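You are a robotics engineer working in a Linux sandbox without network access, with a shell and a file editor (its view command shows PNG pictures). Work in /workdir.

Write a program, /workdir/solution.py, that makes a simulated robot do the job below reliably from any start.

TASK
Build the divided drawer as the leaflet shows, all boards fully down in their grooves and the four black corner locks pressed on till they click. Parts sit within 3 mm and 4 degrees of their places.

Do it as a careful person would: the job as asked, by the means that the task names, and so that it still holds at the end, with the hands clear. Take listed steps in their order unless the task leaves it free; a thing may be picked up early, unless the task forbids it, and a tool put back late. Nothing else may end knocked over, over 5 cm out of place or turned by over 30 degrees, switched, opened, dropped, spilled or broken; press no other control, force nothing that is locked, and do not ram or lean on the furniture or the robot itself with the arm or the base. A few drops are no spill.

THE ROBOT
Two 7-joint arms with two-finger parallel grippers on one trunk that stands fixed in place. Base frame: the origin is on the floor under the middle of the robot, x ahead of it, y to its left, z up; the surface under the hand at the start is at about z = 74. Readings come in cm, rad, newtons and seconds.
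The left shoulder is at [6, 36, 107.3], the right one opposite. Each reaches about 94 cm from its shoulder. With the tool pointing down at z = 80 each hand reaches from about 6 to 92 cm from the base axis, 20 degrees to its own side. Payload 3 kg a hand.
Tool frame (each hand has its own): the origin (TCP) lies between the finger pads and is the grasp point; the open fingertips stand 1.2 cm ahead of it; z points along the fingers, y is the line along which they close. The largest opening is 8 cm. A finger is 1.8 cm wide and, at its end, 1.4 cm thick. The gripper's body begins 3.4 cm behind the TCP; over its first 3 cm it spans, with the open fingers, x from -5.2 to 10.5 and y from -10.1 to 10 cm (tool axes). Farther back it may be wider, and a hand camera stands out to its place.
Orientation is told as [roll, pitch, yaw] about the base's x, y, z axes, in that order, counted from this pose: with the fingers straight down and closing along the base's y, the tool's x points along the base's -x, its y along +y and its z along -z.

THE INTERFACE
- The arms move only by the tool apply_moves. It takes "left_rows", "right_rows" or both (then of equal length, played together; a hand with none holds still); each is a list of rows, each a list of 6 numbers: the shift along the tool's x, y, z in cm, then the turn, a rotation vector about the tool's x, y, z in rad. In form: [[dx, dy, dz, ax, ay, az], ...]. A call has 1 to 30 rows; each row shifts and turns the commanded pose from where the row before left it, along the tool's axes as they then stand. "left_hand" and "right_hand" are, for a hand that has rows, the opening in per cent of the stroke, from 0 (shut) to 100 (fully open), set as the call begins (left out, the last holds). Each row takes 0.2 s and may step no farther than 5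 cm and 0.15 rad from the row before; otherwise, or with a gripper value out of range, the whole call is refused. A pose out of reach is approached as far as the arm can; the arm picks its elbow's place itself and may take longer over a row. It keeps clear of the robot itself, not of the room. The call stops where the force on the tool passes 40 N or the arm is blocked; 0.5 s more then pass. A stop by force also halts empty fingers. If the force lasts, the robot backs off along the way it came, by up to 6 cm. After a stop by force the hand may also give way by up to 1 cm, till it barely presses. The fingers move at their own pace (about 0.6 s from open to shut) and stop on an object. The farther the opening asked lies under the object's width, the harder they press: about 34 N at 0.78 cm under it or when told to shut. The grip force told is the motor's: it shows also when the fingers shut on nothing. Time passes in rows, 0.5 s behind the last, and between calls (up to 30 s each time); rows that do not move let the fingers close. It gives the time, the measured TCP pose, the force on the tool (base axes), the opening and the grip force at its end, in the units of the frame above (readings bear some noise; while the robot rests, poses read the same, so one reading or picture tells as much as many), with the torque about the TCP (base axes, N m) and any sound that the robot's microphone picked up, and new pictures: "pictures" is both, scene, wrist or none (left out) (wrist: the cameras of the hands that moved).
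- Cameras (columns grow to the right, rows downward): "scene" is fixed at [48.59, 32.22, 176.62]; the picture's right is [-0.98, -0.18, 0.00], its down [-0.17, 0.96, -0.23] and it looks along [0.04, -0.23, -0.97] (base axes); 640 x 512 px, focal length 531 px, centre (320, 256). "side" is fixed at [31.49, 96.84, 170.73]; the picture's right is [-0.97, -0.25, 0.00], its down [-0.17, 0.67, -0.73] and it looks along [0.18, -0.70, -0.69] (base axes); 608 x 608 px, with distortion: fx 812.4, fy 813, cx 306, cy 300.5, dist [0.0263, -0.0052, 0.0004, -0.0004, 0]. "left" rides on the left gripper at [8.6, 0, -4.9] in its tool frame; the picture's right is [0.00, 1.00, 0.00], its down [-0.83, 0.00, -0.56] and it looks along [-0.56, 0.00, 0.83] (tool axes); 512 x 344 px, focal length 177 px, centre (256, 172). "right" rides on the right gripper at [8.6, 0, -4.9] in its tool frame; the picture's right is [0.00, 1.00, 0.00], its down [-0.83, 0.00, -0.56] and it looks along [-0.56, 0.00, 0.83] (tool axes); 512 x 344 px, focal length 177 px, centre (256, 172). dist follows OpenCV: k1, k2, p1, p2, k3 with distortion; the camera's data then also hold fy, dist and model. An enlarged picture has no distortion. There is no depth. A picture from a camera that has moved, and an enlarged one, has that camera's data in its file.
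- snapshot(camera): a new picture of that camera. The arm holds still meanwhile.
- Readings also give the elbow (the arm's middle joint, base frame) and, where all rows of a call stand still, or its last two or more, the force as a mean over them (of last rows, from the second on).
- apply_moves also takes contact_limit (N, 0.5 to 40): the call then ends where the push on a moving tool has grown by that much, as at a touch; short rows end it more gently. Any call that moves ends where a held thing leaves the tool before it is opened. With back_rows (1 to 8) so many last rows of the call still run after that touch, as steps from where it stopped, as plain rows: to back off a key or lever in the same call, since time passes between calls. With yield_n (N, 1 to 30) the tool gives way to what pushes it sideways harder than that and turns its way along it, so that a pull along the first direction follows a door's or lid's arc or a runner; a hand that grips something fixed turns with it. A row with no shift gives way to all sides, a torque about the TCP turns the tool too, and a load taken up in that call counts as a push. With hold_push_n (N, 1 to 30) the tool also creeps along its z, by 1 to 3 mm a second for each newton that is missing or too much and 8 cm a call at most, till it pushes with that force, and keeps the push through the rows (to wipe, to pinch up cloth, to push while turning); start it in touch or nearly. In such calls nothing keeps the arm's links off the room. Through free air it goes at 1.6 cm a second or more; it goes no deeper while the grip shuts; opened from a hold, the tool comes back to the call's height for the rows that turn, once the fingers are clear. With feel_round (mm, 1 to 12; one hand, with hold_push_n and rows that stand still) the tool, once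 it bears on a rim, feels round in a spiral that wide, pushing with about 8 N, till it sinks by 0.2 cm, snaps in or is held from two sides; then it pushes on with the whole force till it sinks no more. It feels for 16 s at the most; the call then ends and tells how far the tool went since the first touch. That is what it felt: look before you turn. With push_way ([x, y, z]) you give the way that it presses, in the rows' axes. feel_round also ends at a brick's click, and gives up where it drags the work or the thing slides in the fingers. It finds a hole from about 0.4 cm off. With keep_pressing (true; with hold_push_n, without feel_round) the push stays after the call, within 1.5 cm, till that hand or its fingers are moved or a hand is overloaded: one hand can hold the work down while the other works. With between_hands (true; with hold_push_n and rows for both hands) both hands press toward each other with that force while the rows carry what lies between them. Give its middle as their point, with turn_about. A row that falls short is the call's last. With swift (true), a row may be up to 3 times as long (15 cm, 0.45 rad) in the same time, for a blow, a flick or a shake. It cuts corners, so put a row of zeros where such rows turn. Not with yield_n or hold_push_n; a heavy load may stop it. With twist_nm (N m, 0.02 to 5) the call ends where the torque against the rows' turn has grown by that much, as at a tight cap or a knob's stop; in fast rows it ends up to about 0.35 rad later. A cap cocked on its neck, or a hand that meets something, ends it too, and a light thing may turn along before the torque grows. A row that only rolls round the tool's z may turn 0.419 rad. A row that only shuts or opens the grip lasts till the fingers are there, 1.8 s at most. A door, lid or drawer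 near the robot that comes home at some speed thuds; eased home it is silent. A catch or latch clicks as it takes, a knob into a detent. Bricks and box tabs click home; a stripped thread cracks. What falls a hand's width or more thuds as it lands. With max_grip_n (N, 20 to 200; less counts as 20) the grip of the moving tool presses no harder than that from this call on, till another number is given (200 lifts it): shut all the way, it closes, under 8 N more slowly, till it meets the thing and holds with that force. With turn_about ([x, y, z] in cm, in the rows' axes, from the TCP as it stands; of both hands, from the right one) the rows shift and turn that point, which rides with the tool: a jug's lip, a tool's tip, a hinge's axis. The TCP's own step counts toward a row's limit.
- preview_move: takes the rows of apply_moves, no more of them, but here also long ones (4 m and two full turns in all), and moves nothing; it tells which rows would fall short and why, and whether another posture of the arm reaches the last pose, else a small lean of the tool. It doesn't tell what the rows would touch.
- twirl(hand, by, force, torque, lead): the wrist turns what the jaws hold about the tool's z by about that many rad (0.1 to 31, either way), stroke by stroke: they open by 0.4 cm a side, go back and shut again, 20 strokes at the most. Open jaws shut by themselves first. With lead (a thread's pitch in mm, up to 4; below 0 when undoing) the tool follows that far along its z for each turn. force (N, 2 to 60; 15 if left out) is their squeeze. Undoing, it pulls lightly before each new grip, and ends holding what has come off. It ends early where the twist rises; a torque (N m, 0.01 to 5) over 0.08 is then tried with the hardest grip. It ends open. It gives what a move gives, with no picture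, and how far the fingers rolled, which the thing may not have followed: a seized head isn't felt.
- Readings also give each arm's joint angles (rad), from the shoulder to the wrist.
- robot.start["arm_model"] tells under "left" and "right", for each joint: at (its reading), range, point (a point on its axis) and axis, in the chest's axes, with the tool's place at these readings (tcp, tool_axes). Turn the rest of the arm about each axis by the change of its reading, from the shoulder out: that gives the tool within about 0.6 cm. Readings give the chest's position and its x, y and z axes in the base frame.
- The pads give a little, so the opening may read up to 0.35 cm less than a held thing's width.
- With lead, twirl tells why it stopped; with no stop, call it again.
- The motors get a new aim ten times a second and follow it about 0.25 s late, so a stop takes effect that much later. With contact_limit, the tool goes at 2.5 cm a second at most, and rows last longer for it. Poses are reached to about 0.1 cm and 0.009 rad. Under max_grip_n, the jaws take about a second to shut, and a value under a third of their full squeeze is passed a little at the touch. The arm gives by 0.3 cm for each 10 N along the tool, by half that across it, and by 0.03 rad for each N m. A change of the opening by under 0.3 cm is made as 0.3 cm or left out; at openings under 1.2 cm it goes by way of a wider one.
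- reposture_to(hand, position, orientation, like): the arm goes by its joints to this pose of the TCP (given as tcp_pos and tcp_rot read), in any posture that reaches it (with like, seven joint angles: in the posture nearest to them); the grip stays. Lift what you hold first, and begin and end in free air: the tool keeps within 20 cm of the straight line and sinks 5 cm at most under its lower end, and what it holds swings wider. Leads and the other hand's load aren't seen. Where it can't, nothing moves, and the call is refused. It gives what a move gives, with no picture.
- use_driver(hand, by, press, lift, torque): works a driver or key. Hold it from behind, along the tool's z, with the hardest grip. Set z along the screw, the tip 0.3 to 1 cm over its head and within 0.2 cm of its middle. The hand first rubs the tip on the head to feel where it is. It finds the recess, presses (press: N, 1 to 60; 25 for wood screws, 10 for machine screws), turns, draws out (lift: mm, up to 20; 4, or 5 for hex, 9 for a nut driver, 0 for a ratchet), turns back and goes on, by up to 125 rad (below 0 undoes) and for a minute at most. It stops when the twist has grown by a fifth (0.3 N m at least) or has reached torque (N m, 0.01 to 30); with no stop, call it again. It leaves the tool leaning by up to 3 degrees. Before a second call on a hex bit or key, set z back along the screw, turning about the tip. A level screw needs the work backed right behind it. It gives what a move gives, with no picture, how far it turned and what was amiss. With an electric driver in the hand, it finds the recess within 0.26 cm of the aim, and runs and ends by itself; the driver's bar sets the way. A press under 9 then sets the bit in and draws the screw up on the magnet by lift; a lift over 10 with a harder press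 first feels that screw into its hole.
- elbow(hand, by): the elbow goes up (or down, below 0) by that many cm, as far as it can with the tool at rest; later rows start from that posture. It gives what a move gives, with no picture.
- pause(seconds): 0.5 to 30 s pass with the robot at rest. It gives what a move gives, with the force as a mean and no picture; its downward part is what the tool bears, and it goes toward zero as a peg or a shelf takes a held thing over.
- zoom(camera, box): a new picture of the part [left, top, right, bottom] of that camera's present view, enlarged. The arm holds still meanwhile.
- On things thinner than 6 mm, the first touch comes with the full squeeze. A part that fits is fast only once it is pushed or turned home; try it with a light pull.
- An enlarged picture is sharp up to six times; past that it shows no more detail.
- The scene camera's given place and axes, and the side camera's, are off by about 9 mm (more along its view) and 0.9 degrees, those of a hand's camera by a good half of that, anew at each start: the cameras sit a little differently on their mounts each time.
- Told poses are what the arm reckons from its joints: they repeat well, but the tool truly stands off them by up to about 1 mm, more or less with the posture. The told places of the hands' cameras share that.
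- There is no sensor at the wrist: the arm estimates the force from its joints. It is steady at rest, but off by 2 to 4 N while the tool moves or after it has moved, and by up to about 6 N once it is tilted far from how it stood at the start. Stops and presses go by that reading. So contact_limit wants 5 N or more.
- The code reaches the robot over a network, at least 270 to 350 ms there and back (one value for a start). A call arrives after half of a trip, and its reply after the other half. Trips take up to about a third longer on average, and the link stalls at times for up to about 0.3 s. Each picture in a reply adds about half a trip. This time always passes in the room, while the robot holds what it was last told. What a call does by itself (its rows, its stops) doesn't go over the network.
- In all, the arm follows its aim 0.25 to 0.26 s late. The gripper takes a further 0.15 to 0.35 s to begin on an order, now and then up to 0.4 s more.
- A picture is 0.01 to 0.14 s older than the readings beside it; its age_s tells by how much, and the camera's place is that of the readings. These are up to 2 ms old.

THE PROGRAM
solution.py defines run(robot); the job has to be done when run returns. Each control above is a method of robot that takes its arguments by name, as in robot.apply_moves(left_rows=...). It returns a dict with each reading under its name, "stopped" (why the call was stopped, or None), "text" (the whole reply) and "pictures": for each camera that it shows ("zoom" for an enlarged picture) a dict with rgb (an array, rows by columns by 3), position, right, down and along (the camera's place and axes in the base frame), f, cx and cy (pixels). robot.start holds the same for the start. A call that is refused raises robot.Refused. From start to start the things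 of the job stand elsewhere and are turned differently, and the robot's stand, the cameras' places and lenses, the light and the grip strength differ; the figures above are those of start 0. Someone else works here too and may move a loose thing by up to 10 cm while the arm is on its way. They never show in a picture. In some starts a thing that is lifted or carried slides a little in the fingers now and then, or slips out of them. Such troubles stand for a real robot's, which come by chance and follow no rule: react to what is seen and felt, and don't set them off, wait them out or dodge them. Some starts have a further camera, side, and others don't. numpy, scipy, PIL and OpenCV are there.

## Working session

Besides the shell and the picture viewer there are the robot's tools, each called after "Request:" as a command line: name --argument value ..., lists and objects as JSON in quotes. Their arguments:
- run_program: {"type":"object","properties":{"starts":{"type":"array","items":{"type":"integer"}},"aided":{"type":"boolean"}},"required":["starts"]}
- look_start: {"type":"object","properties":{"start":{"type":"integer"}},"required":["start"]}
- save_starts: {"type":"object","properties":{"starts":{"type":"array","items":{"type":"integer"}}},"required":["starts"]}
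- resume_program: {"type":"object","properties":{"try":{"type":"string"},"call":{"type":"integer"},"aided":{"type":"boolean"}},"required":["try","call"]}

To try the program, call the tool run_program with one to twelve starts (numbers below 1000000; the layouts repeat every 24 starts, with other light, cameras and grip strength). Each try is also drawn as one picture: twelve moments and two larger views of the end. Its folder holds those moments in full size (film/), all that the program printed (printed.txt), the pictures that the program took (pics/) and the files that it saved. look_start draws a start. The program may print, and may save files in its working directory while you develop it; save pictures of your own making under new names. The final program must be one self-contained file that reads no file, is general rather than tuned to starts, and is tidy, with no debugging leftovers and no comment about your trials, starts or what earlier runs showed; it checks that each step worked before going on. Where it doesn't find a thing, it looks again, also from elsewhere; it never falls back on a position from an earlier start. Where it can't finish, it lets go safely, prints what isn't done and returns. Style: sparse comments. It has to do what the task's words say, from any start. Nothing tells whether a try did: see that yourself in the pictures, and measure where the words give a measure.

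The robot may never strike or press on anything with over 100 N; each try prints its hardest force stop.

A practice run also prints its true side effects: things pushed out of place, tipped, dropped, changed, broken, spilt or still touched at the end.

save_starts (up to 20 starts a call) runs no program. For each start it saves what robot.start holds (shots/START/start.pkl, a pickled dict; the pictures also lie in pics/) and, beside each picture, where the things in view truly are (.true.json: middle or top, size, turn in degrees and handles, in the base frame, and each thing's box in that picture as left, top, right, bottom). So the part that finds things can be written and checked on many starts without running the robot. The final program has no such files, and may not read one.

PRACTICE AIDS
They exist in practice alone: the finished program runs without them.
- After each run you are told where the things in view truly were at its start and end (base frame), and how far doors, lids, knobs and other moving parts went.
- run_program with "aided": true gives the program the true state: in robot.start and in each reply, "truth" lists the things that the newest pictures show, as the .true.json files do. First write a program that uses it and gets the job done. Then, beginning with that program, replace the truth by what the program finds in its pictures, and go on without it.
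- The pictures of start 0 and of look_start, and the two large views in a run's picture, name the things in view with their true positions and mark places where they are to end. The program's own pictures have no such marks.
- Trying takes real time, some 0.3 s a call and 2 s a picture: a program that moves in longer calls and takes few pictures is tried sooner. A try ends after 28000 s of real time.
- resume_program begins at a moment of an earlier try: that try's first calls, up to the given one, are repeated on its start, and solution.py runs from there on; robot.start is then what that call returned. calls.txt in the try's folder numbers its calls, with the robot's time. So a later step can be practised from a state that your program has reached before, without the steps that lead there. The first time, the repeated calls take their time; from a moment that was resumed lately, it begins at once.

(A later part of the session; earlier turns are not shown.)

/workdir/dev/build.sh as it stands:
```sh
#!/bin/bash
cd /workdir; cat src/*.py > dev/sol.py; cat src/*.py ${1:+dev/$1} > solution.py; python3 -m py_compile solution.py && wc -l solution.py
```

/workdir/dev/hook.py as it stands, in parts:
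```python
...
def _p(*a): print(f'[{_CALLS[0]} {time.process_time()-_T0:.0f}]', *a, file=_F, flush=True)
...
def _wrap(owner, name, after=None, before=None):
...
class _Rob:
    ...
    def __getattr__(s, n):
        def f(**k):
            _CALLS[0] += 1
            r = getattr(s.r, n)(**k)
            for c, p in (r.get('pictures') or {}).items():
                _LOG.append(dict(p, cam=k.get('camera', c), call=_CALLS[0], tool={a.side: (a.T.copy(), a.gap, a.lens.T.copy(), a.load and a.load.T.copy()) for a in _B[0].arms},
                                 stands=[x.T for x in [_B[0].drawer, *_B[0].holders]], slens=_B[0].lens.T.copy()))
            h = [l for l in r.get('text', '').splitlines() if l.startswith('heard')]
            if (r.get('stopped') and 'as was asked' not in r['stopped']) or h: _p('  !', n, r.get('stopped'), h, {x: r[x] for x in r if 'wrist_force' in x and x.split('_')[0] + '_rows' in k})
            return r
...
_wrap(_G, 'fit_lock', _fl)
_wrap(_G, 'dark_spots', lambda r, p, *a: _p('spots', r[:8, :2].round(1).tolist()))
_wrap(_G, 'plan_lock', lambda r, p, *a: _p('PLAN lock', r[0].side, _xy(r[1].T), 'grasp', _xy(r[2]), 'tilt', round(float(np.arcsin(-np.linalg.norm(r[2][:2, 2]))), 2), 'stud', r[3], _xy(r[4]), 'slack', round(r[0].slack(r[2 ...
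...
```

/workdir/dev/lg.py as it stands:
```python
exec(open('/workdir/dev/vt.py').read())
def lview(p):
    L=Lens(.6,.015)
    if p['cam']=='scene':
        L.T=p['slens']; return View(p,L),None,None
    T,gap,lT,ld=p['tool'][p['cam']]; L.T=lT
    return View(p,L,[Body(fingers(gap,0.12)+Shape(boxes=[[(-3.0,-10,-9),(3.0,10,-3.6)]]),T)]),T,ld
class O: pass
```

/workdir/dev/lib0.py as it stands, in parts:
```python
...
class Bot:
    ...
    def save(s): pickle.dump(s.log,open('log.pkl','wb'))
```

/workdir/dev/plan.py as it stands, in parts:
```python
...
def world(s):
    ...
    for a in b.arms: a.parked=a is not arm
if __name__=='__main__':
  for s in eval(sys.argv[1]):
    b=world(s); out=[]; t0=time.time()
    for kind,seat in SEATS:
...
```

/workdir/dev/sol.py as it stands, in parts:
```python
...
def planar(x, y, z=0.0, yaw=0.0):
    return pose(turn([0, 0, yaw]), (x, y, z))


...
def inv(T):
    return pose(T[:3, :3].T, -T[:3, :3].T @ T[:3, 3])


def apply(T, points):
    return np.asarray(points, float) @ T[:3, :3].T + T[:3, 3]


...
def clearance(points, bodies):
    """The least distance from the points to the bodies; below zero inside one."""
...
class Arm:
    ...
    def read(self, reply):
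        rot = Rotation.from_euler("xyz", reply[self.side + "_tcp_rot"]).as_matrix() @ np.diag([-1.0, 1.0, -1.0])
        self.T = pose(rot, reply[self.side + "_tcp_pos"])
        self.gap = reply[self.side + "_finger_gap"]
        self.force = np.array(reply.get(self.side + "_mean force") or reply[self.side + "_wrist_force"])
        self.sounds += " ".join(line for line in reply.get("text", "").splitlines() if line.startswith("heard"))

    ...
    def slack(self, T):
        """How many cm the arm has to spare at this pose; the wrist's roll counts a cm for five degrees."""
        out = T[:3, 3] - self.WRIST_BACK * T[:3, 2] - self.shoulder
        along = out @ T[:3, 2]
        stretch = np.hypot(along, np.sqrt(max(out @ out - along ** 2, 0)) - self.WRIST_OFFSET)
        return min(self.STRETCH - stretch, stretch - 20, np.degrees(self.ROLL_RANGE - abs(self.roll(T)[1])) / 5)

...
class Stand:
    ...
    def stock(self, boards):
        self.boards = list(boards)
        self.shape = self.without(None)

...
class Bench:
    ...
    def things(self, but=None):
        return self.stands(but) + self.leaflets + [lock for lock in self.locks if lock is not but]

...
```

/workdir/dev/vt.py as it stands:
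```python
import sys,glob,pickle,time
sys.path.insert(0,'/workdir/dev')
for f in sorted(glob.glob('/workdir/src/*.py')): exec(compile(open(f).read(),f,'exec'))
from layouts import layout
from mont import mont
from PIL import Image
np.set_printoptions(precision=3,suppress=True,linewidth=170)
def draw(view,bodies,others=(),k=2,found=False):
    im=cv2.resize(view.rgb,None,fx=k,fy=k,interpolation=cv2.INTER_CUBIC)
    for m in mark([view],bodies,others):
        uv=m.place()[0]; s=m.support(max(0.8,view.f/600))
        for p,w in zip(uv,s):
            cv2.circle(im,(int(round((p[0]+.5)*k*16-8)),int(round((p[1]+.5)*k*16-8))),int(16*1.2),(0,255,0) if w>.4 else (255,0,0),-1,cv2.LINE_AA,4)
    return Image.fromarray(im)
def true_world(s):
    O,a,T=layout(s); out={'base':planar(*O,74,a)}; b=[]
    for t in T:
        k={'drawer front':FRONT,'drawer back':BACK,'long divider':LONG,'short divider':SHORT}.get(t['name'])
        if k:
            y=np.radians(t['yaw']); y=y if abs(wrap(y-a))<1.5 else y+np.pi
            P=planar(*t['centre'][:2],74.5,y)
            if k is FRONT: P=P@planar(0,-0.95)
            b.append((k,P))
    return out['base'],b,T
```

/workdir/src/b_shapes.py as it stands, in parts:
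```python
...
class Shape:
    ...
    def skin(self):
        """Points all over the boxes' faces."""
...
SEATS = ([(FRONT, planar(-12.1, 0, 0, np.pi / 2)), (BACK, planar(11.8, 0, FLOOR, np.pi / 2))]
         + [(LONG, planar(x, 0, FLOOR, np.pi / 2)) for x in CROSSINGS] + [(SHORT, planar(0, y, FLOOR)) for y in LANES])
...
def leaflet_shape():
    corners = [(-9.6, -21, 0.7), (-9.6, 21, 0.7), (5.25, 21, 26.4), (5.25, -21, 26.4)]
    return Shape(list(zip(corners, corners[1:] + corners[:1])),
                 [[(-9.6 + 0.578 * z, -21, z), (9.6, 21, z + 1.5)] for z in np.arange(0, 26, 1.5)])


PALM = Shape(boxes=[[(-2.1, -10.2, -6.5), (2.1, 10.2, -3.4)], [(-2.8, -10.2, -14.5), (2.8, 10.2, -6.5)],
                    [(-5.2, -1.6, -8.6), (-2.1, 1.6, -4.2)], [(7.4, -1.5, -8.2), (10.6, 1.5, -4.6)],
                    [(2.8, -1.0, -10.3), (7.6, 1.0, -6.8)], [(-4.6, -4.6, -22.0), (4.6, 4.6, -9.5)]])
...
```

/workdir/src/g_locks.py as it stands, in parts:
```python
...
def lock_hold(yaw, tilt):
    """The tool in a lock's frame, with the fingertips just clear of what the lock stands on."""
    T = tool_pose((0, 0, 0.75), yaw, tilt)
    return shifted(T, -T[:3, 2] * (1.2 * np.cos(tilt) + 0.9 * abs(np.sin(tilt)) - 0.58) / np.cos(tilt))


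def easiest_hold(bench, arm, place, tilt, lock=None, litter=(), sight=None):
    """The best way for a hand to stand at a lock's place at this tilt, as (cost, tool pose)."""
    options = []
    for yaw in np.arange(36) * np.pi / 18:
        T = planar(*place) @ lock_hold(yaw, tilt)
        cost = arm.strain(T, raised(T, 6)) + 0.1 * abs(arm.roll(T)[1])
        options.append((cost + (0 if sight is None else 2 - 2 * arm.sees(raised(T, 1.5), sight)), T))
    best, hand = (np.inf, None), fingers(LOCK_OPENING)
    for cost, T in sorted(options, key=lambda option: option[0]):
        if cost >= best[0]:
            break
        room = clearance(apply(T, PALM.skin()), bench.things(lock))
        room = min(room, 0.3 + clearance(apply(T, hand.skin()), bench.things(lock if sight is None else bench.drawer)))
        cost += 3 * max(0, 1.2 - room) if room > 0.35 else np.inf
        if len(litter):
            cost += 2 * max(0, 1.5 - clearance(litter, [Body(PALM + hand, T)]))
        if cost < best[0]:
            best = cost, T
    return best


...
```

```bash
cd /workdir; cat > dev/t14.py <<'EOF'
exec(open('/workdir/dev/plan.py').read().replace("if __name__=='__main__':\n  for s in eval","if 0:\n  for s in eval"))
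for s,rel in ((8,(12,-30)),(8,(8,-37)),(11,(22,-17))):
    b=world(s); b.drawer.stock(SEATS)
    for h in b.holders: h.stock([])
    lock=min(b.true_locks,key=lambda l:np.linalg.norm(apply(inv(b.drawer.T),l.T[:3,3])[:2]-rel))
    print(s,lock.T[:3,3])
    for arm in b.arms:
      for tilt in (-.3,-.2,.2,.35,.5,.6,.7,.8,.9):
        res=[]
        for yaw in np.arange(72)*np.pi/36:
            T=planar(*lock.T[:3,3])@lock_hold(yaw,tilt); sl=arm.slack(T)
            if sl>-1:
                r=[clearance(apply(T,PALM.skin()),[x]) for x in b.things()]
                res.append((min(sl,min(r)),round(np.degrees(yaw)),round(sl,1),np.round(r,1).tolist(),round(apply(T,PALM.skin())[:,2].min()-74,1)))
        if res: print(' ',arm.side,tilt,max(res)[1:])
EOF
python3 dev/t14.py
```

```text
8 [88.8 -4.8 74. ]
  right 0.5 (200, np.float64(-0.6), [3.4, 5.0, 0.9, 5.0], np.float64(2.8))
  right 0.6 (200, np.float64(0.3), [3.0, 5.0, 0.3, 5.0], np.float64(2.2))
  right 0.7 (175, np.float64(0.3), [2.1, 5.0, 0.2, 5.0], np.float64(1.5))
  right 0.8 (170, np.float64(0.5), [1.4, 5.0, 0.3, 5.0], np.float64(0.8))
  right 0.9 (165, np.float64(0.5), [0.7, 5.0, 0.1, 5.0], np.float64(0.2))
8 [ 91.2 -12.   74. ]
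  right 0.5 (195, np.float64(-0.7), [5.0, 5.0, 1.1, 5.0], np.float64(2.8))
  right 0.6 (195, np.float64(0.3), [5.0, 5.0, 0.8, 5.0], np.float64(2.2))
  right 0.7 (205, np.float64(0.8), [5.0, 5.0, 0.9, 5.0], np.float64(1.5))
  right 0.8 (215, np.float64(1.1), [5.0, 5.0, 0.6, 5.0], np.float64(0.8))
  right 0.9 (215, np.float64(1.0), [5.0, 5.0, 0.2, 5.0], np.float64(0.2))
11 [87.  18.9 74. ]
  left -0.3 (310, np.float64(1.3), [-0.4, 5.0, 4.6, -0.7], np.float64(2.8))
  left -0.2 (345, np.float64(0.8), [2.5, 5.0, 3.7, -0.7], np.float64(3.9))
  left 0.2 (140, np.float64(-0.1), [-0.1, 5.0, 4.1, -0.7], np.float64(4.4))
  left 0.35 (235, np.float64(-0.7), [2.3, 5.0, 5.0, -0.5], np.float64(3.8))
  left 0.5 (235, np.float64(-0.1), [1.1, 5.0, 5.0, -0.1], np.float64(2.8))
  left 0.6 (235, np.float64(0.2), [0.0, 5.0, 4.8, 0.2], np.float64(2.2))
  left 0.7 (235, np.float64(0.4), [-0.2, 5.0, 3.9, 0.7], np.float64(1.5))
  left 0.8 (225, np.float64(2.5), [-0.2, 5.0, 3.0, 0.0], np.float64(0.8))
  left 0.9 (220, np.float64(3.6), [-0.4, 5.0, 2.0, -0.0], np.float64(0.2))
```

```bash
cd /workdir; python3 - <<'EOF'
p='src/b_shapes.py'; s=open(p).read()
s=s.replace("[[(-9.6 + 0.578 * z, -21, z), (9.6, 21, z + 1.5)] for z in np.arange(0, 26, 1.5)])","[[(-9.6 + 0.578 * z, -21, z), (9.6, 21, z + 1.2)] for z in np.arange(0, 26, 1.2)])")
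open(p,'w').write(s)
p='src/g_locks.py'; s=open(p).read()
s=s.replace("cost += 3 * max(0, 1.2 - room) if room > 0.35 else np.inf","cost += 3 * max(0, 1.2 - room) + 15 * max(0, 0.5 - room) if room > 0.1 else np.inf")
s=s.replace("for yaw in np.arange(36) * np.pi / 18:","for yaw in np.arange(48) * np.pi / 24:")
open(p,'w').write(s)
p='dev/hook.py'; s=open(p).read()
s=s.replace("slens=_B[0].lens.T.copy()))","slens=_B[0].lens.T.copy(), truth=r.get('truth')))")
s=s.replace("_wrap(_G, 'dark_spots', lambda r, p, *a: _p('spots', r[:8, :2].round(1).tolist()))","_wrap(_G, 'dark_spots', lambda r, p, b, v: _p('spots', v.camera, r[:10, :2].round(1).tolist()))")
open(p,'w').write(s)
EOF
dev/build.sh hook.py
```

```text
1448 solution.py
```

Request:
run_program --starts '[1,3,5,7]' --aided true

```text
start 1: the program ran to its end; ended at 596 s after 257 calls; force stops 0; side effects: wj lane2 is still touched; picture: runs/016_start1/film.png
truly, at the start (base frame, cm): drawer front middle [65.6, 36.4, 77.6], turned -180.0 degrees; drawer back middle [65.6, 30.8, 77.2], turned -180.0 degrees; long divider middle [65.6, 27.1, 76.8], turned 0.0 degrees; long divider middle [65.6, 23.7, 76.8], turned 0.0 degrees; long divider middle [61.8, -15.5, 76.8], turned -4.0 degrees; short divider middle [61.6, -19.0, 76.8], turned -4.0 degrees; short divider middle [61.4, -22.4, 76.8], turned -4.0 degrees; short divider middle [61.2, -25.9, 76.8], turned -4.0 degrees; corner lock middle [44.5, -23.5, 74.6], turned -20.0 degrees; corner lock middle [74.0, -31.8, 74.6], turned 89.0 degrees; corner lock middle [80.9, -17.5, 74.6], turned -122.0 degrees; corner lock middle [84.9, -11.0, 74.6], turned 97.0 degrees; narrow board holder middle [61.5, -20.7, 74.9], turned -94.0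 degrees; blue valve middle [73.0, -38.5, 76.7], turned -90.0 degrees; drawer base middle [63.3, 3.6, 77.4], turned -90.0 degrees; wide board holder middle [65.6, 29.6, 74.9], turned -90.0 degrees
truly, at the end (base frame, cm): drawer front middle [49.3, 3.7, 77.1], turned -90.0 degrees; drawer back middle [74.4, 3.7, 77.5], turned -90.0 degrees; long divider middle [68.2, 3.7, 77.1], turned 90.0 degrees; long divider middle [62.6, 3.7, 77.1], turned -90.0 degrees; long divider middle [57.0, 3.7, 77.1], turned 90.0 degrees; short divider middle [62.6, -2.9, 77.1], turned 0.0 degrees; short divider middle [62.6, 3.7, 77.1], turned 0.0 degrees; short divider middle [13.6, -72.6, 111.4], turned 111.0 degrees; corner lock middle [44.5, -23.5, 74.6], turned -20.0 degrees; corner lock middle [74.0, -31.8, 74.6], turned 89.0 degrees; corner lock middle [80.9, -17.5, 74.6], turned -122.0 degrees; corner lock middle [84.9, -11.0, 74.6], turned 97.0 degrees
truly, parts that move: jack crank turns from 0 (shut) to 5400 (open) degrees: -0 at the start, -0 to -0 on the way, -0 at the end
Not done: the short divider doesn't go into its grooves

start 3: the program ran to its end; ended at 230 s after 88 calls; force stops 0; side effects: none; picture: runs/016_start3/film.png
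truly, at the start (base frame, cm): drawer front middle [44.0, -0.3, 77.6], turned -180.0 degrees; drawer back middle [44.0, -5.9, 77.2], turned -180.0 degrees; long divider middle [44.0, -9.6, 76.8], turned 0.0 degrees; long divider middle [44.0, -13.0, 76.8], turned 0.0 degrees; long divider middle [46.5, -51.4, 76.8], turned 0.0 degrees; short divider middle [46.5, -54.9, 76.8], turned 0.0 degrees; short divider middle [46.5, -58.4, 76.8], turned 0.0 degrees; short divider middle [46.5, -61.9, 76.8], turned 0.0 degrees; corner lock middle [28.4, -52.4, 74.6], turned 29.0 degrees; corner lock middle [36.7, -68.0, 74.6], turned -113.0 degrees; corner lock middle [29.4, -37.1, 74.6], turned -32.0 degrees; corner lock middle [68.6, -56.6, 74.6], turned 15.0 degrees; drawer base middle [48.3, -31.4, 77.4], turned -90.0 degrees; narrow board holder middle [46.5, -56.6, 74.9], turned -90.0 degrees; drawer leaflet middle [75.3, -25.9, 87.3], turned -85.0 degrees; wide board holder middle [44.0, -7.1, 74.9], turned -90.0 degrees
truly, at the end (base frame, cm): drawer front middle [34.5, -31.3, 77.1], turned -90.0 degrees; drawer back middle [59.3, -31.3, 77.5], turned -90.0 degrees; long divider middle [47.6, -31.3, 77.1], turned -90.0 degrees; long divider middle [41.9, -31.2, 77.1], turned 90.0 degrees; long divider middle [46.5, -51.4, 76.8], turned 0.0 degrees; short divider middle [46.5, -54.9, 76.8], turned 0.0 degrees; short divider middle [46.5, -58.4, 76.8], turned 0.0 degrees; short divider middle [46.5, -61.9, 76.8], turned 0.0 degrees; corner lock middle [28.4, -52.4, 74.6], turned 29.0 degrees; corner lock middle [36.7, -68.0, 74.6], turned -113.0 degrees; corner lock middle [29.4, -37.1, 74.6], turned -32.0 degrees; corner lock middle [68.6, -56.6, 74.6], turned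 15.0 degrees
Not done: no hand can bring the long divider to its place

start 5: the program ran to its end; ended at 708 s after 347 calls; force stops 0; side effects: wj lane1 is still touched; picture: runs/016_start5/film.png
truly, at the start (base frame, cm): drawer front middle [54.7, 25.6, 77.6], turned -180.0 degrees; drawer back middle [54.8, 20.0, 77.2], turned -180.0 degrees; long divider middle [54.8, 16.3, 76.8], turned 0.0 degrees; long divider middle [54.8, 12.9, 76.8], turned 0.0 degrees; long divider middle [49.5, -25.0, 76.8], turned -1.0 degrees; short divider middle [49.4, -28.5, 76.8], turned -1.0 degrees; short divider middle [49.4, -32.0, 76.8], turned -1.0 degrees; short divider middle [49.4, -35.5, 76.8], turned -1.0 degrees; corner lock middle [35.1, -8.7, 74.6], turned 48.0 degrees; corner lock middle [69.4, -28.3, 74.6], turned 87.0 degrees; corner lock middle [34.6, -38.2, 74.6], turned 61.0 degrees; corner lock middle [37.2, -17.1, 74.6], turned -139.0 degrees; wide board holder middle [54.8, 18.8, 74.9], turned -90.0 degrees; drawer leaflet middle [85.3, -3.4, 87.3], turned -100.0 degrees; narrow board holder middle [49.4, -30.3, 74.9], turned -91.0 degrees; drawer base middle [53.2, -6.4, 77.4], turned -90.0 degrees
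truly, at the end (base frame, cm): drawer front middle [39.4, -6.0, 77.1], turned -90.0 degrees; drawer back middle [64.4, -6.1, 77.5], turned -90.0 degrees; long divider middle [58.1, -6.1, 77.1], turned -90.0 degrees; long divider middle [52.5, -6.0, 77.1], turned 90.0 degrees; long divider middle [46.9, -6.0, 77.1], turned 90.0 degrees; short divider middle [52.5, -12.7, 77.1], turned 0.0 degrees; short divider middle [13.0, -71.5, 111.7], turned -69.0 degrees; short divider middle [49.4, -35.5, 76.8], turned -1.0 degrees; corner lock middle [35.1, -8.7, 74.6], turned 48.0 degrees; corner lock middle [69.4, -28.3, 74.6], turned 87.0 degrees; corner lock middle [34.6, -38.2, 74.6], turned 61.0 degrees; corner lock middle [37.2, -17.1, 74.6], turned -139.0 degrees
Not done: the short divider doesn't go into its grooves

start 7: the program ran to its end; ended at 307 s after 139 calls; force stops 0; side effects: wj cross2 is still touched; picture: runs/016_start7/film.png
truly, at the start (base frame, cm): drawer front middle [50.6, 29.8, 77.6], turned 180.0 degrees; drawer back middle [50.5, 24.2, 77.2], turned 180.0 degrees; long divider middle [50.5, 20.5, 76.8], turned 0.0 degrees; long divider middle [50.5, 17.1, 76.8], turned 0.0 degrees; long divider middle [46.5, -21.4, 76.8], turned 0.0 degrees; short divider middle [46.5, -24.9, 76.8], turned 0.0 degrees; short divider middle [46.5, -28.4, 76.8], turned 0.0 degrees; short divider middle [46.5, -31.9, 76.8], turned 0.0 degrees; corner lock middle [31.9, -31.5, 74.6], turned -46.0 degrees; corner lock middle [31.2, -25.9, 74.6], turned 135.0 degrees; corner lock middle [31.7, -36.4, 74.6], turned -82.0 degrees; corner lock middle [64.5, -30.0, 74.6], turned -155.0 degrees; wide board holder middle [50.5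, 23.0, 74.9], turned -90.0 degrees; narrow board holder middle [46.5, -26.6, 74.9], turned -90.0 degrees; blue valve middle [58.0, -43.5, 76.7], turned -90.0 degrees; drawer base middle [48.3, -1.4, 77.4], turned -90.0 degrees
truly, at the end (base frame, cm): drawer front middle [34.3, -1.2, 77.1], turned -90.0 degrees; drawer back middle [59.2, -1.4, 77.5], turned -91.0 degrees; long divider middle [50.5, 20.5, 76.8], turned 0.0 degrees; long divider middle [50.5, 17.1, 76.8], turned 0.0 degrees; long divider middle [13.9, 73.6, 112.6], turned 69.0 degrees; short divider middle [46.5, -24.9, 76.8], turned 0.0 degrees; short divider middle [46.5, -28.4, 76.8], turned 0.0 degrees; short divider middle [46.5, -31.9, 76.8], turned 0.0 degrees; corner lock middle [31.9, -31.5, 74.6], turned -46.0 degrees; corner lock middle [31.2, -25.9, 74.6], turned 135.0 degrees; corner lock middle [31.7, -36.4, 74.6], turned -82.0 degrees; corner lock middle [64.5, -30.0, 74.6], turned -155.0 degrees
truly, parts that move: jack crank turns from 0 (shut) to 5400 (open) degrees: -0 at the start, -0 to -0 on the way, -0 at the end
Not done: the long divider doesn't go into its grooves
```

```bash
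cd /workdir; grep -v " pic " runs/016_start7/trace.txt | sed -n '20,62p' | cut -c1-190; echo; grep -v " pic " runs/016_start1/trace.txt | grep -A24 "PLAN short.*-5.25" | cut -c1-190
```

```text
[38 42] guarded -2.98 went [ 0.03 -0.02 -2.95] z 79.41 F [-1.52  1.22  1.63] gap 2.5 
[43 42] gauge 0.127 [-0.028  0.076 -0.028  0.     0.    -0.003] 0.69 gap 1.22
[43 42] track drawer True [ 0.034 -0.     0.021 -0.001 -0.001 -0.002] 1.01
[45 43] align 0.8 9/11,17 7/-5,-7 -1/-4,-6 slack 14.9
[46 43] guarded -2.79 went [-0.1  -0.09 -2.8 ] z 83.96 F [-0.85  0.12 -0.18] gap 1.22 
[48 43] gauge 0.02 [ 0.015  0.006 -0.004  0.    -0.    -0.   ] 0.71 gap 1.22
[49 43] guarded -4.79 went [ 0.08  0.01 -4.21] z 79.75 F [-2.4  0.6  0.4] gap 1.22 STOP
[52 43] PLAN long divider left holder 1 slot 5.25 hold [-4.7  0.   4. ] tilt 0.33 camx -1 slack 8.7 25.2
[54 43] track holder True [ 0.098 -0.022  0.046 -0.    -0.001  0.002] 1.08
[55 43] align 0.1 0/-1,1 slack 8.8
[56 43] guarded -2.98 went [-0.01 -0.02 -2.98] z 78.56 F [-0.27  0.88  0.64] gap 1.89 
[61 44] gauge 2.411 [-0.389 -0.05  -0.86   0.001  0.116  0.006] 0.67 gap 0.61
[61 44] track drawer True [-0.057 -0.055 -0.027  0.     0.002 -0.   ] 1.08
[64 45] gauge 0.045 [ 0.018  0.015 -0.018  0.    -0.001 -0.001] 0.63 gap 0.61
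[64 45] track drawer True [ 0.002 -0.016  0.025 -0.001 -0.001 -0.   ] 1.07
[65 45] align 0.56 11/-5,-3 3/-1,3 slack 23.7
[66 45] guarded -3.39 went [ 0.    0.12 -3.43] z 83.4 F [-0.97 -0.32  0.65] gap 0.61 
[68 46] gauge 0.827 [-0.076 -0.027  0.342  0.    -0.037 -0.   ] 0.61 gap 0.61
[72 46] gauge 1.246 [-0.051  0.042 -0.552  0.     0.053  0.002] 0.63 gap 0.61
[72 46] track drawer True [ 0.004  0.023 -0.005  0.001  0.001  0.001] 1.08
[75 47] gauge 0.735 [ 0.118 -0.009  0.343  0.    -0.029 -0.001] 0.65 gap 0.61
[75 47] track drawer True [ 0.015  0.007 -0.03   0.    -0.001 -0.   ] 1.06
[78 47] align 0.69 36/-2,3 -5/9,-3 11/4,-11 -3/-6,4 slack 23.8
[79 47] guarded -3.28 went [-0.03  0.02 -3.23] z 83.39 F [-1.85 -0.06 -0.5 ] gap 0.61 
[81 48] gauge 0.04 [-0.037 -0.     0.011  0.     0.     0.001] 0.62 gap 0.61
[82 48] guarded -4.85 went [ 0.06 -0.04 -1.4 ] z 81.99 F [-1.6 -1.1  2.7] gap 0.61 STOP
[86 48] gauge 0.041 [-0.014  0.035 -0.015  0.    -0.     0.   ] 0.65 gap 0.61
[86 48] track drawer True [-0.014  0.073  0.021  0.     0.    -0.002] 1.06
[88 48] align 0.66 32/1,-2 3/12,6 4/1,-5 slack 23.9
[89 48] guarded -3.33 went [-0.04  0.15 -3.42] z 83.28 F [-1.54  0.4   0.76] gap 0.61 
[91 49] gauge 0.036 [-0.008 -0.006 -0.026  0.    -0.001 -0.001] 0.61 gap 0.61
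[92 49] guarded -4.71 went [ 0.13 -0.04 -1.27] z 82.01 F [-2.   0.   1.7] gap 0.61 STOP
[96 50] gauge 0.072 [ 0.    -0.03  -0.054 -0.    -0.001 -0.001] 0.64 gap 0.61
[96 50] track drawer True [-0.067  0.043  0.005 -0.     0.    -0.003] 1.06
[99 50] align 0.97 23/15,-4 10/-7,11 -1/9,3 -1/8,2 slack 23.8
[100 50] guarded -3.28 went [-0.06  0.02 -3.3 ] z 83.44 F [-1.94 -1.04  0.92] gap 0.61 
[102 50] gauge 0.074 [-0.056  0.01  -0.029  0.    -0.001 -0.002] 0.6 gap 0.61
[103 50] guarded -4.78 went [ 0.08  0.01 -1.51] z 81.93 F [ 0.1 -0.9  3.3] gap 0.61 STOP
[107 51] gauge 0.703 [ 0.093 -0.024  0.275  0.    -0.032 -0.003] 0.63 gap 0.61
[107 51] track drawer True [-0.023  0.065 -0.028 -0.    -0.    -0.001] 1.05
[111 51] align 1.03 41/-3,-3 -2/18,6 -3/9,-4 6/-9,4 -6/-7,2 slack 24.4
[112 51] guarded -3.36 went [-0.05  0.01 -3.35] z 83.35 F [-1.24 -0.32  0.92] gap 0.61 
[114 52] gauge 1.207 [-0.185  0.019 -0.448 -0.     0.057  0.005] 0.62 gap 0.61

[151 54] PLAN short divider right holder 1 slot -5.25 hold [ 3.3 -0.   4. ] tilt 0.33 camx 1 slack 8.8 9.1
[161 56] ready right 4 0.69 [ 0.54  -0.577 -0.781  0.003 -0.012  0.003] (62.53,3.69,73.85,-0.36)
[164 56] track holder True [ 0.13   0.168 -0.081 -0.    -0.    -0.006] 0.98
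[165 56] align 0.46 -7/0,-3 slack 8.9
[166 56] guarded -2.96 went [ 0.03 -0.02 -2.98] z 78.42 F [-0.31  0.13  1.75] gap 1.89 
[171 57] gauge 0.099 [ 0.012  0.05   0.01  -0.    -0.    -0.004] 0.57 gap 0.59
[171 57] track drawer True [0.003 0.064 0.036 0.002 0.    0.   ] 1.02
[172 57] align 0.6 -29/10,8 2/0,-3 slack 10.4
[173 57] guarded -3.21 went [ 0.   -0.06 -3.32] z 82.74 F [-1.79 -0.34  2.25] gap 0.59 
[175 58] gauge 1.229 [ 0.171  0.04   0.361 -0.001 -0.066 -0.011] 0.67 gap 0.59
[179 58] gauge 0.056 [-0.03   0.011 -0.001  0.     0.    -0.003] 0.66 gap 0.59
[179 58] track drawer True [-0.032  0.01   0.009 -0.    -0.    -0.001] 1.01
[180 58] align 0.97 22/-10,-1 -2/-2,8 slack 8.3
[181 58] guarded -2.82 went [ 0.07 -0.02 -2.21] z 82.89 F [-0.2  0.   3.6] gap 0.59 STOP
[183 59] gauge 0.044 [ 0.044  0.004 -0.003 -0.     0.     0.   ] 0.65 gap 0.59
[187 60] gauge 0.039 [-0.036 -0.005 -0.    -0.    -0.    -0.001] 0.67 gap 0.59
[187 60] track drawer True [ 0.049  0.017 -0.016  0.    -0.    -0.001] 1.0
[188 60] align 0.84 24/-2,-12 -3/-4,7 slack 8.4
[189 60] guarded -2.82 went [ 0.19  0.01 -2.05] z 83.04 F [-1.4 -0.3  1.3] gap 0.59 STOP
[191 60] gauge 0.027 [ 0.005  0.007 -0.001 -0.     0.     0.002] 0.66 gap 0.59
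[195 61] gauge 0.034 [-0.023  0.016 -0.003  0.     0.    -0.001] 0.67 gap 0.59
[195 61] track drawer True [ 0.039  0.021 -0.002  0.     0.001 -0.   ] 0.99
[196 61] align 0.77 18/-7,0 -2/6,-5 slack 8.3
[197 61] guarded -2.87 went [ 0.01  0.02 -2.9 ] z 82.24 F [ 0.5  -0.68  2.95] gap 0.59 
[199 62] gauge 0.749 [-0.086 -0.009  0.135  0.     0.047  0.   ] 0.67 gap 0.59
```

```bash
cd /workdir; cat > dev/tr.py <<'EOF'
exec(open('/workdir/dev/lg.py').read())
run,c0,c1=sys.argv[1],int(sys.argv[2]),int(sys.argv[3])
log=pickle.load(open(f'/workdir/runs/{run}/log.pkl','rb'))
for i,p in enumerate(log):
    if not c0<=p['call']<=c1 or p['cam']=='scene' or p['f']>250: continue
    T,gap,lT,ld=p['tool'][p['cam']]
    if ld is None or not p['truth']: continue
    tr=p['truth']['things'] if isinstance(p['truth'],dict) else p['truth']
    t=min(tr,key=lambda t:np.linalg.norm(np.array(t['centre'])-T[:3,3])+10*(t['foot_top_z'][1]<T[2,3]-.5))
    B=T@ld; h=t['size'][2]
    print(p['call'],t['name'],t['size'],'tilt',t['tilt'],t['foot_top_z'],'true centre in tool',apply(inv(T),t['centre']),'prior belief',apply(ld,(0,0,2.3)),'pitch',round(np.degrees(np.arcsin(-B[2,0])),1),'world',t['centre'])
EOF
python3 dev/tr.py 016_start7 57 112; python3 dev/tr.py 016_start1 168 200; ls runs/016_start7 | grep gauge | head
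```

```text
60 long divider [27.0, 0.6, 4.6] tilt 0 [81.3, 86.0] true centre in tool [-5.017 -0.005  0.137] prior belief [-5.017  0.     0.081] pitch 0.1 world [41.9, -1.4, 83.7]
61 long divider [27.0, 0.6, 4.6] tilt 0 [81.3, 86.0] true centre in tool [-5.017 -0.005  0.137] prior belief [-5.017  0.     0.081] pitch 0.1 world [41.9, -1.4, 83.7]
63 long divider [27.0, 0.6, 4.6] tilt 7 [80.7, 88.4] true centre in tool [-5.064 -0.02   0.184] prior belief [-5.184 -0.051  0.948] pitch -0.1 world [41.8, -1.5, 84.5]
64 long divider [27.0, 0.6, 4.6] tilt 7 [80.7, 88.4] true centre in tool [-5.064 -0.02   0.184] prior belief [-5.184 -0.051  0.948] pitch -0.1 world [41.8, -1.5, 84.5]
67 long divider [27.0, 0.6, 4.6] tilt 6 [78.3, 85.9] true centre in tool [-5.027 -0.06   0.233] prior belief [-5.205 -0.036  0.962] pitch 0.0 world [41.8, -1.5, 82.1]
68 long divider [27.0, 0.6, 4.6] tilt 6 [78.3, 85.9] true centre in tool [-5.027 -0.06   0.233] prior belief [-5.205 -0.036  0.962] pitch 0.0 world [41.8, -1.5, 82.1]
71 long divider [27.0, 0.6, 4.6] tilt 4 [80.8, 87.4] true centre in tool [-5.016 -0.032  0.263] prior belief [-4.975 -0.064  0.664] pitch 0.1 world [41.8, -1.6, 84.1]
72 long divider [27.0, 0.6, 4.6] tilt 4 [80.8, 87.4] true centre in tool [-5.016 -0.032  0.263] prior belief [-4.975 -0.064  0.664] pitch 0.1 world [41.8, -1.6, 84.1]
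74 long divider [27.0, 0.6, 4.6] tilt 7 [80.7, 88.7] true centre in tool [-4.976  0.02   0.302] prior belief [-5.182 -0.022  1.184] pitch -0.1 world [41.9, -1.5, 84.7]
75 long divider [27.0, 0.6, 4.6] tilt 7 [80.7, 88.7] true centre in tool [-4.976  0.02   0.302] prior belief [-5.182 -0.022  1.184] pitch -0.1 world [41.9, -1.5, 84.7]
80 long divider [27.0, 0.6, 4.6] tilt 5 [78.4, 85.5] true centre in tool [-4.924 -0.052  0.255] prior belief [-5.164 -0.032  0.839] pitch 0.3 world [41.8, -1.3, 82.0]
81 long divider [27.0, 0.6, 4.6] tilt 5 [78.4, 85.5] true centre in tool [-4.924 -0.052  0.255] prior belief [-5.164 -0.032  0.839] pitch 0.3 world [41.8, -1.3, 82.0]
85 long divider [27.0, 0.6, 4.6] tilt 5 [80.7, 87.9] true centre in tool [-5.005 -0.002  0.281] prior belief [-5.126 -0.032  0.837] pitch 0.1 world [41.8, -1.5, 84.3]
86 long divider [27.0, 0.6, 4.6] tilt 5 [80.7, 87.9] true centre in tool [-5.005 -0.002  0.281] prior belief [-5.126 -0.032  0.837] pitch 0.1 world [41.8, -1.5, 84.3]
90 long divider [27.0, 0.6, 4.6] tilt 5 [78.3, 85.3] true centre in tool [-5.013 -0.028  0.336] prior belief [-5.114  0.001  0.854] pitch 0.2 world [41.7, -1.3, 81.8]
91 long divider [27.0, 0.6, 4.6] tilt 5 [78.3, 85.3] true centre in tool [-5.013 -0.028  0.336] prior belief [-5.114  0.001  0.854] pitch 0.2 world [41.7, -1.3, 81.8]
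95 long divider [27.0, 0.6, 4.6] tilt 5 [80.8, 87.8] true centre in tool [-4.961 -0.054  0.38 ] prior belief [-5.111 -0.005  0.882] pitch 0.2 world [41.8, -1.3, 84.3]
96 long divider [27.0, 0.6, 4.6] tilt 5 [80.8, 87.8] true centre in tool [-4.961 -0.054  0.38 ] prior belief [-5.111 -0.005  0.882] pitch 0.2 world [41.8, -1.3, 84.3]
101 long divider [27.0, 0.6, 4.6] tilt 5 [78.4, 85.5] true centre in tool [-4.963 -0.05   0.332] prior belief [-5.121 -0.034  0.935] pitch -0.2 world [41.7, -1.3, 82.0]
102 long divider [27.0, 0.6, 4.6] tilt 5 [78.4, 85.5] true centre in tool [-4.963 -0.05   0.332] prior belief [-5.121 -0.034  0.935] pitch -0.2 world [41.7, -1.3, 82.0]
106 long divider [27.0, 0.6, 4.6] tilt 5 [81.0, 87.8] true centre in tool [-4.934  0.04   0.381] prior belief [-5.072 -0.024  0.976] pitch 0.2 world [41.8, -1.4, 84.4]
107 long divider [27.0, 0.6, 4.6] tilt 5 [81.0, 87.8] true centre in tool [-4.934  0.04   0.381] prior belief [-5.072 -0.024  0.976] pitch 0.2 world [41.8, -1.4, 84.4]
170 short divider [23.0, 0.6, 4.6] tilt 0 [81.3, 86.1] true centre in tool [-3.678 -0.005  0.403] prior belief [-3.646  0.     0.519] pitch 0.4 world [62.4, 10.4, 83.7]
174 short divider [23.0, 0.6, 4.6] tilt 0 [78.7, 83.5] true centre in tool [-3.761 -0.069  0.42 ] prior belief [-3.631 -0.051  0.513] pitch -0.4 world [62.4, 10.3, 81.1]
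178 short divider [23.0, 0.6, 4.6] tilt 4 [80.2, 86.3] true centre in tool [-3.697  0.002  0.378] prior belief [-3.498 -0.093  0.183] pitch 0.0 world [62.4, 10.2, 83.3]
182 short divider [23.0, 0.6, 4.6] tilt 5 [78.3, 84.8] true centre in tool [-3.701 -0.051  0.376] prior belief [-3.526 -0.104  0.176] pitch 0.6 world [62.4, 10.3, 81.6]
186 short divider [23.0, 0.6, 4.6] tilt 4 [80.2, 86.5] true centre in tool [-3.771  0.008  0.355] prior belief [-3.484 -0.108  0.19 ] pitch 0.1 world [62.4, 10.2, 83.4]
190 short divider [23.0, 0.6, 4.6] tilt 7 [78.2, 85.4] true centre in tool [-3.814 -0.025  0.406] prior belief [-3.52  -0.105  0.181] pitch 2.3 world [62.4, 10.3, 81.8]
194 short divider [23.0, 0.6, 4.6] tilt 5 [80.2, 86.6] true centre in tool [-3.769  0.026  0.329] prior belief [-3.515 -0.112  0.183] pitch 0.4 world [62.4, 10.2, 83.4]
198 short divider [23.0, 0.6, 4.6] tilt 7 [77.3, 84.8] true centre in tool [-3.79  -0.069  0.19 ] prior belief [-3.538 -0.128  0.181] pitch 0.5 world [62.3, 10.4, 81.1]
d008_gauge.jpg
d011_gauge.jpg
d012_gauge.jpg
d014_gauge.jpg
d018_gauge.jpg
d020_gauge.jpg
d022_gauge.jpg
```

```bash
cd /workdir; grep "gauge$" runs/016_start1/trace.txt | head -2; python3 - <<'EOF'
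from PIL import Image
import glob
a=Image.open(glob.glob('runs/016_start7/d008_*')[0]); b=Image.open(sorted(glob.glob('runs/016_start1/d*_gauge.jpg'))[0])
im=Image.new('RGB',(1024,688)); im.paste(a,(0,0)); im.paste(b,(0,344)); im.resize((1536,1032),Image.LANCZOS).save('pics/a.png')
EOF
```

```text
[175 58] pic 20 gauge
[199 62] pic 24 gauge
```

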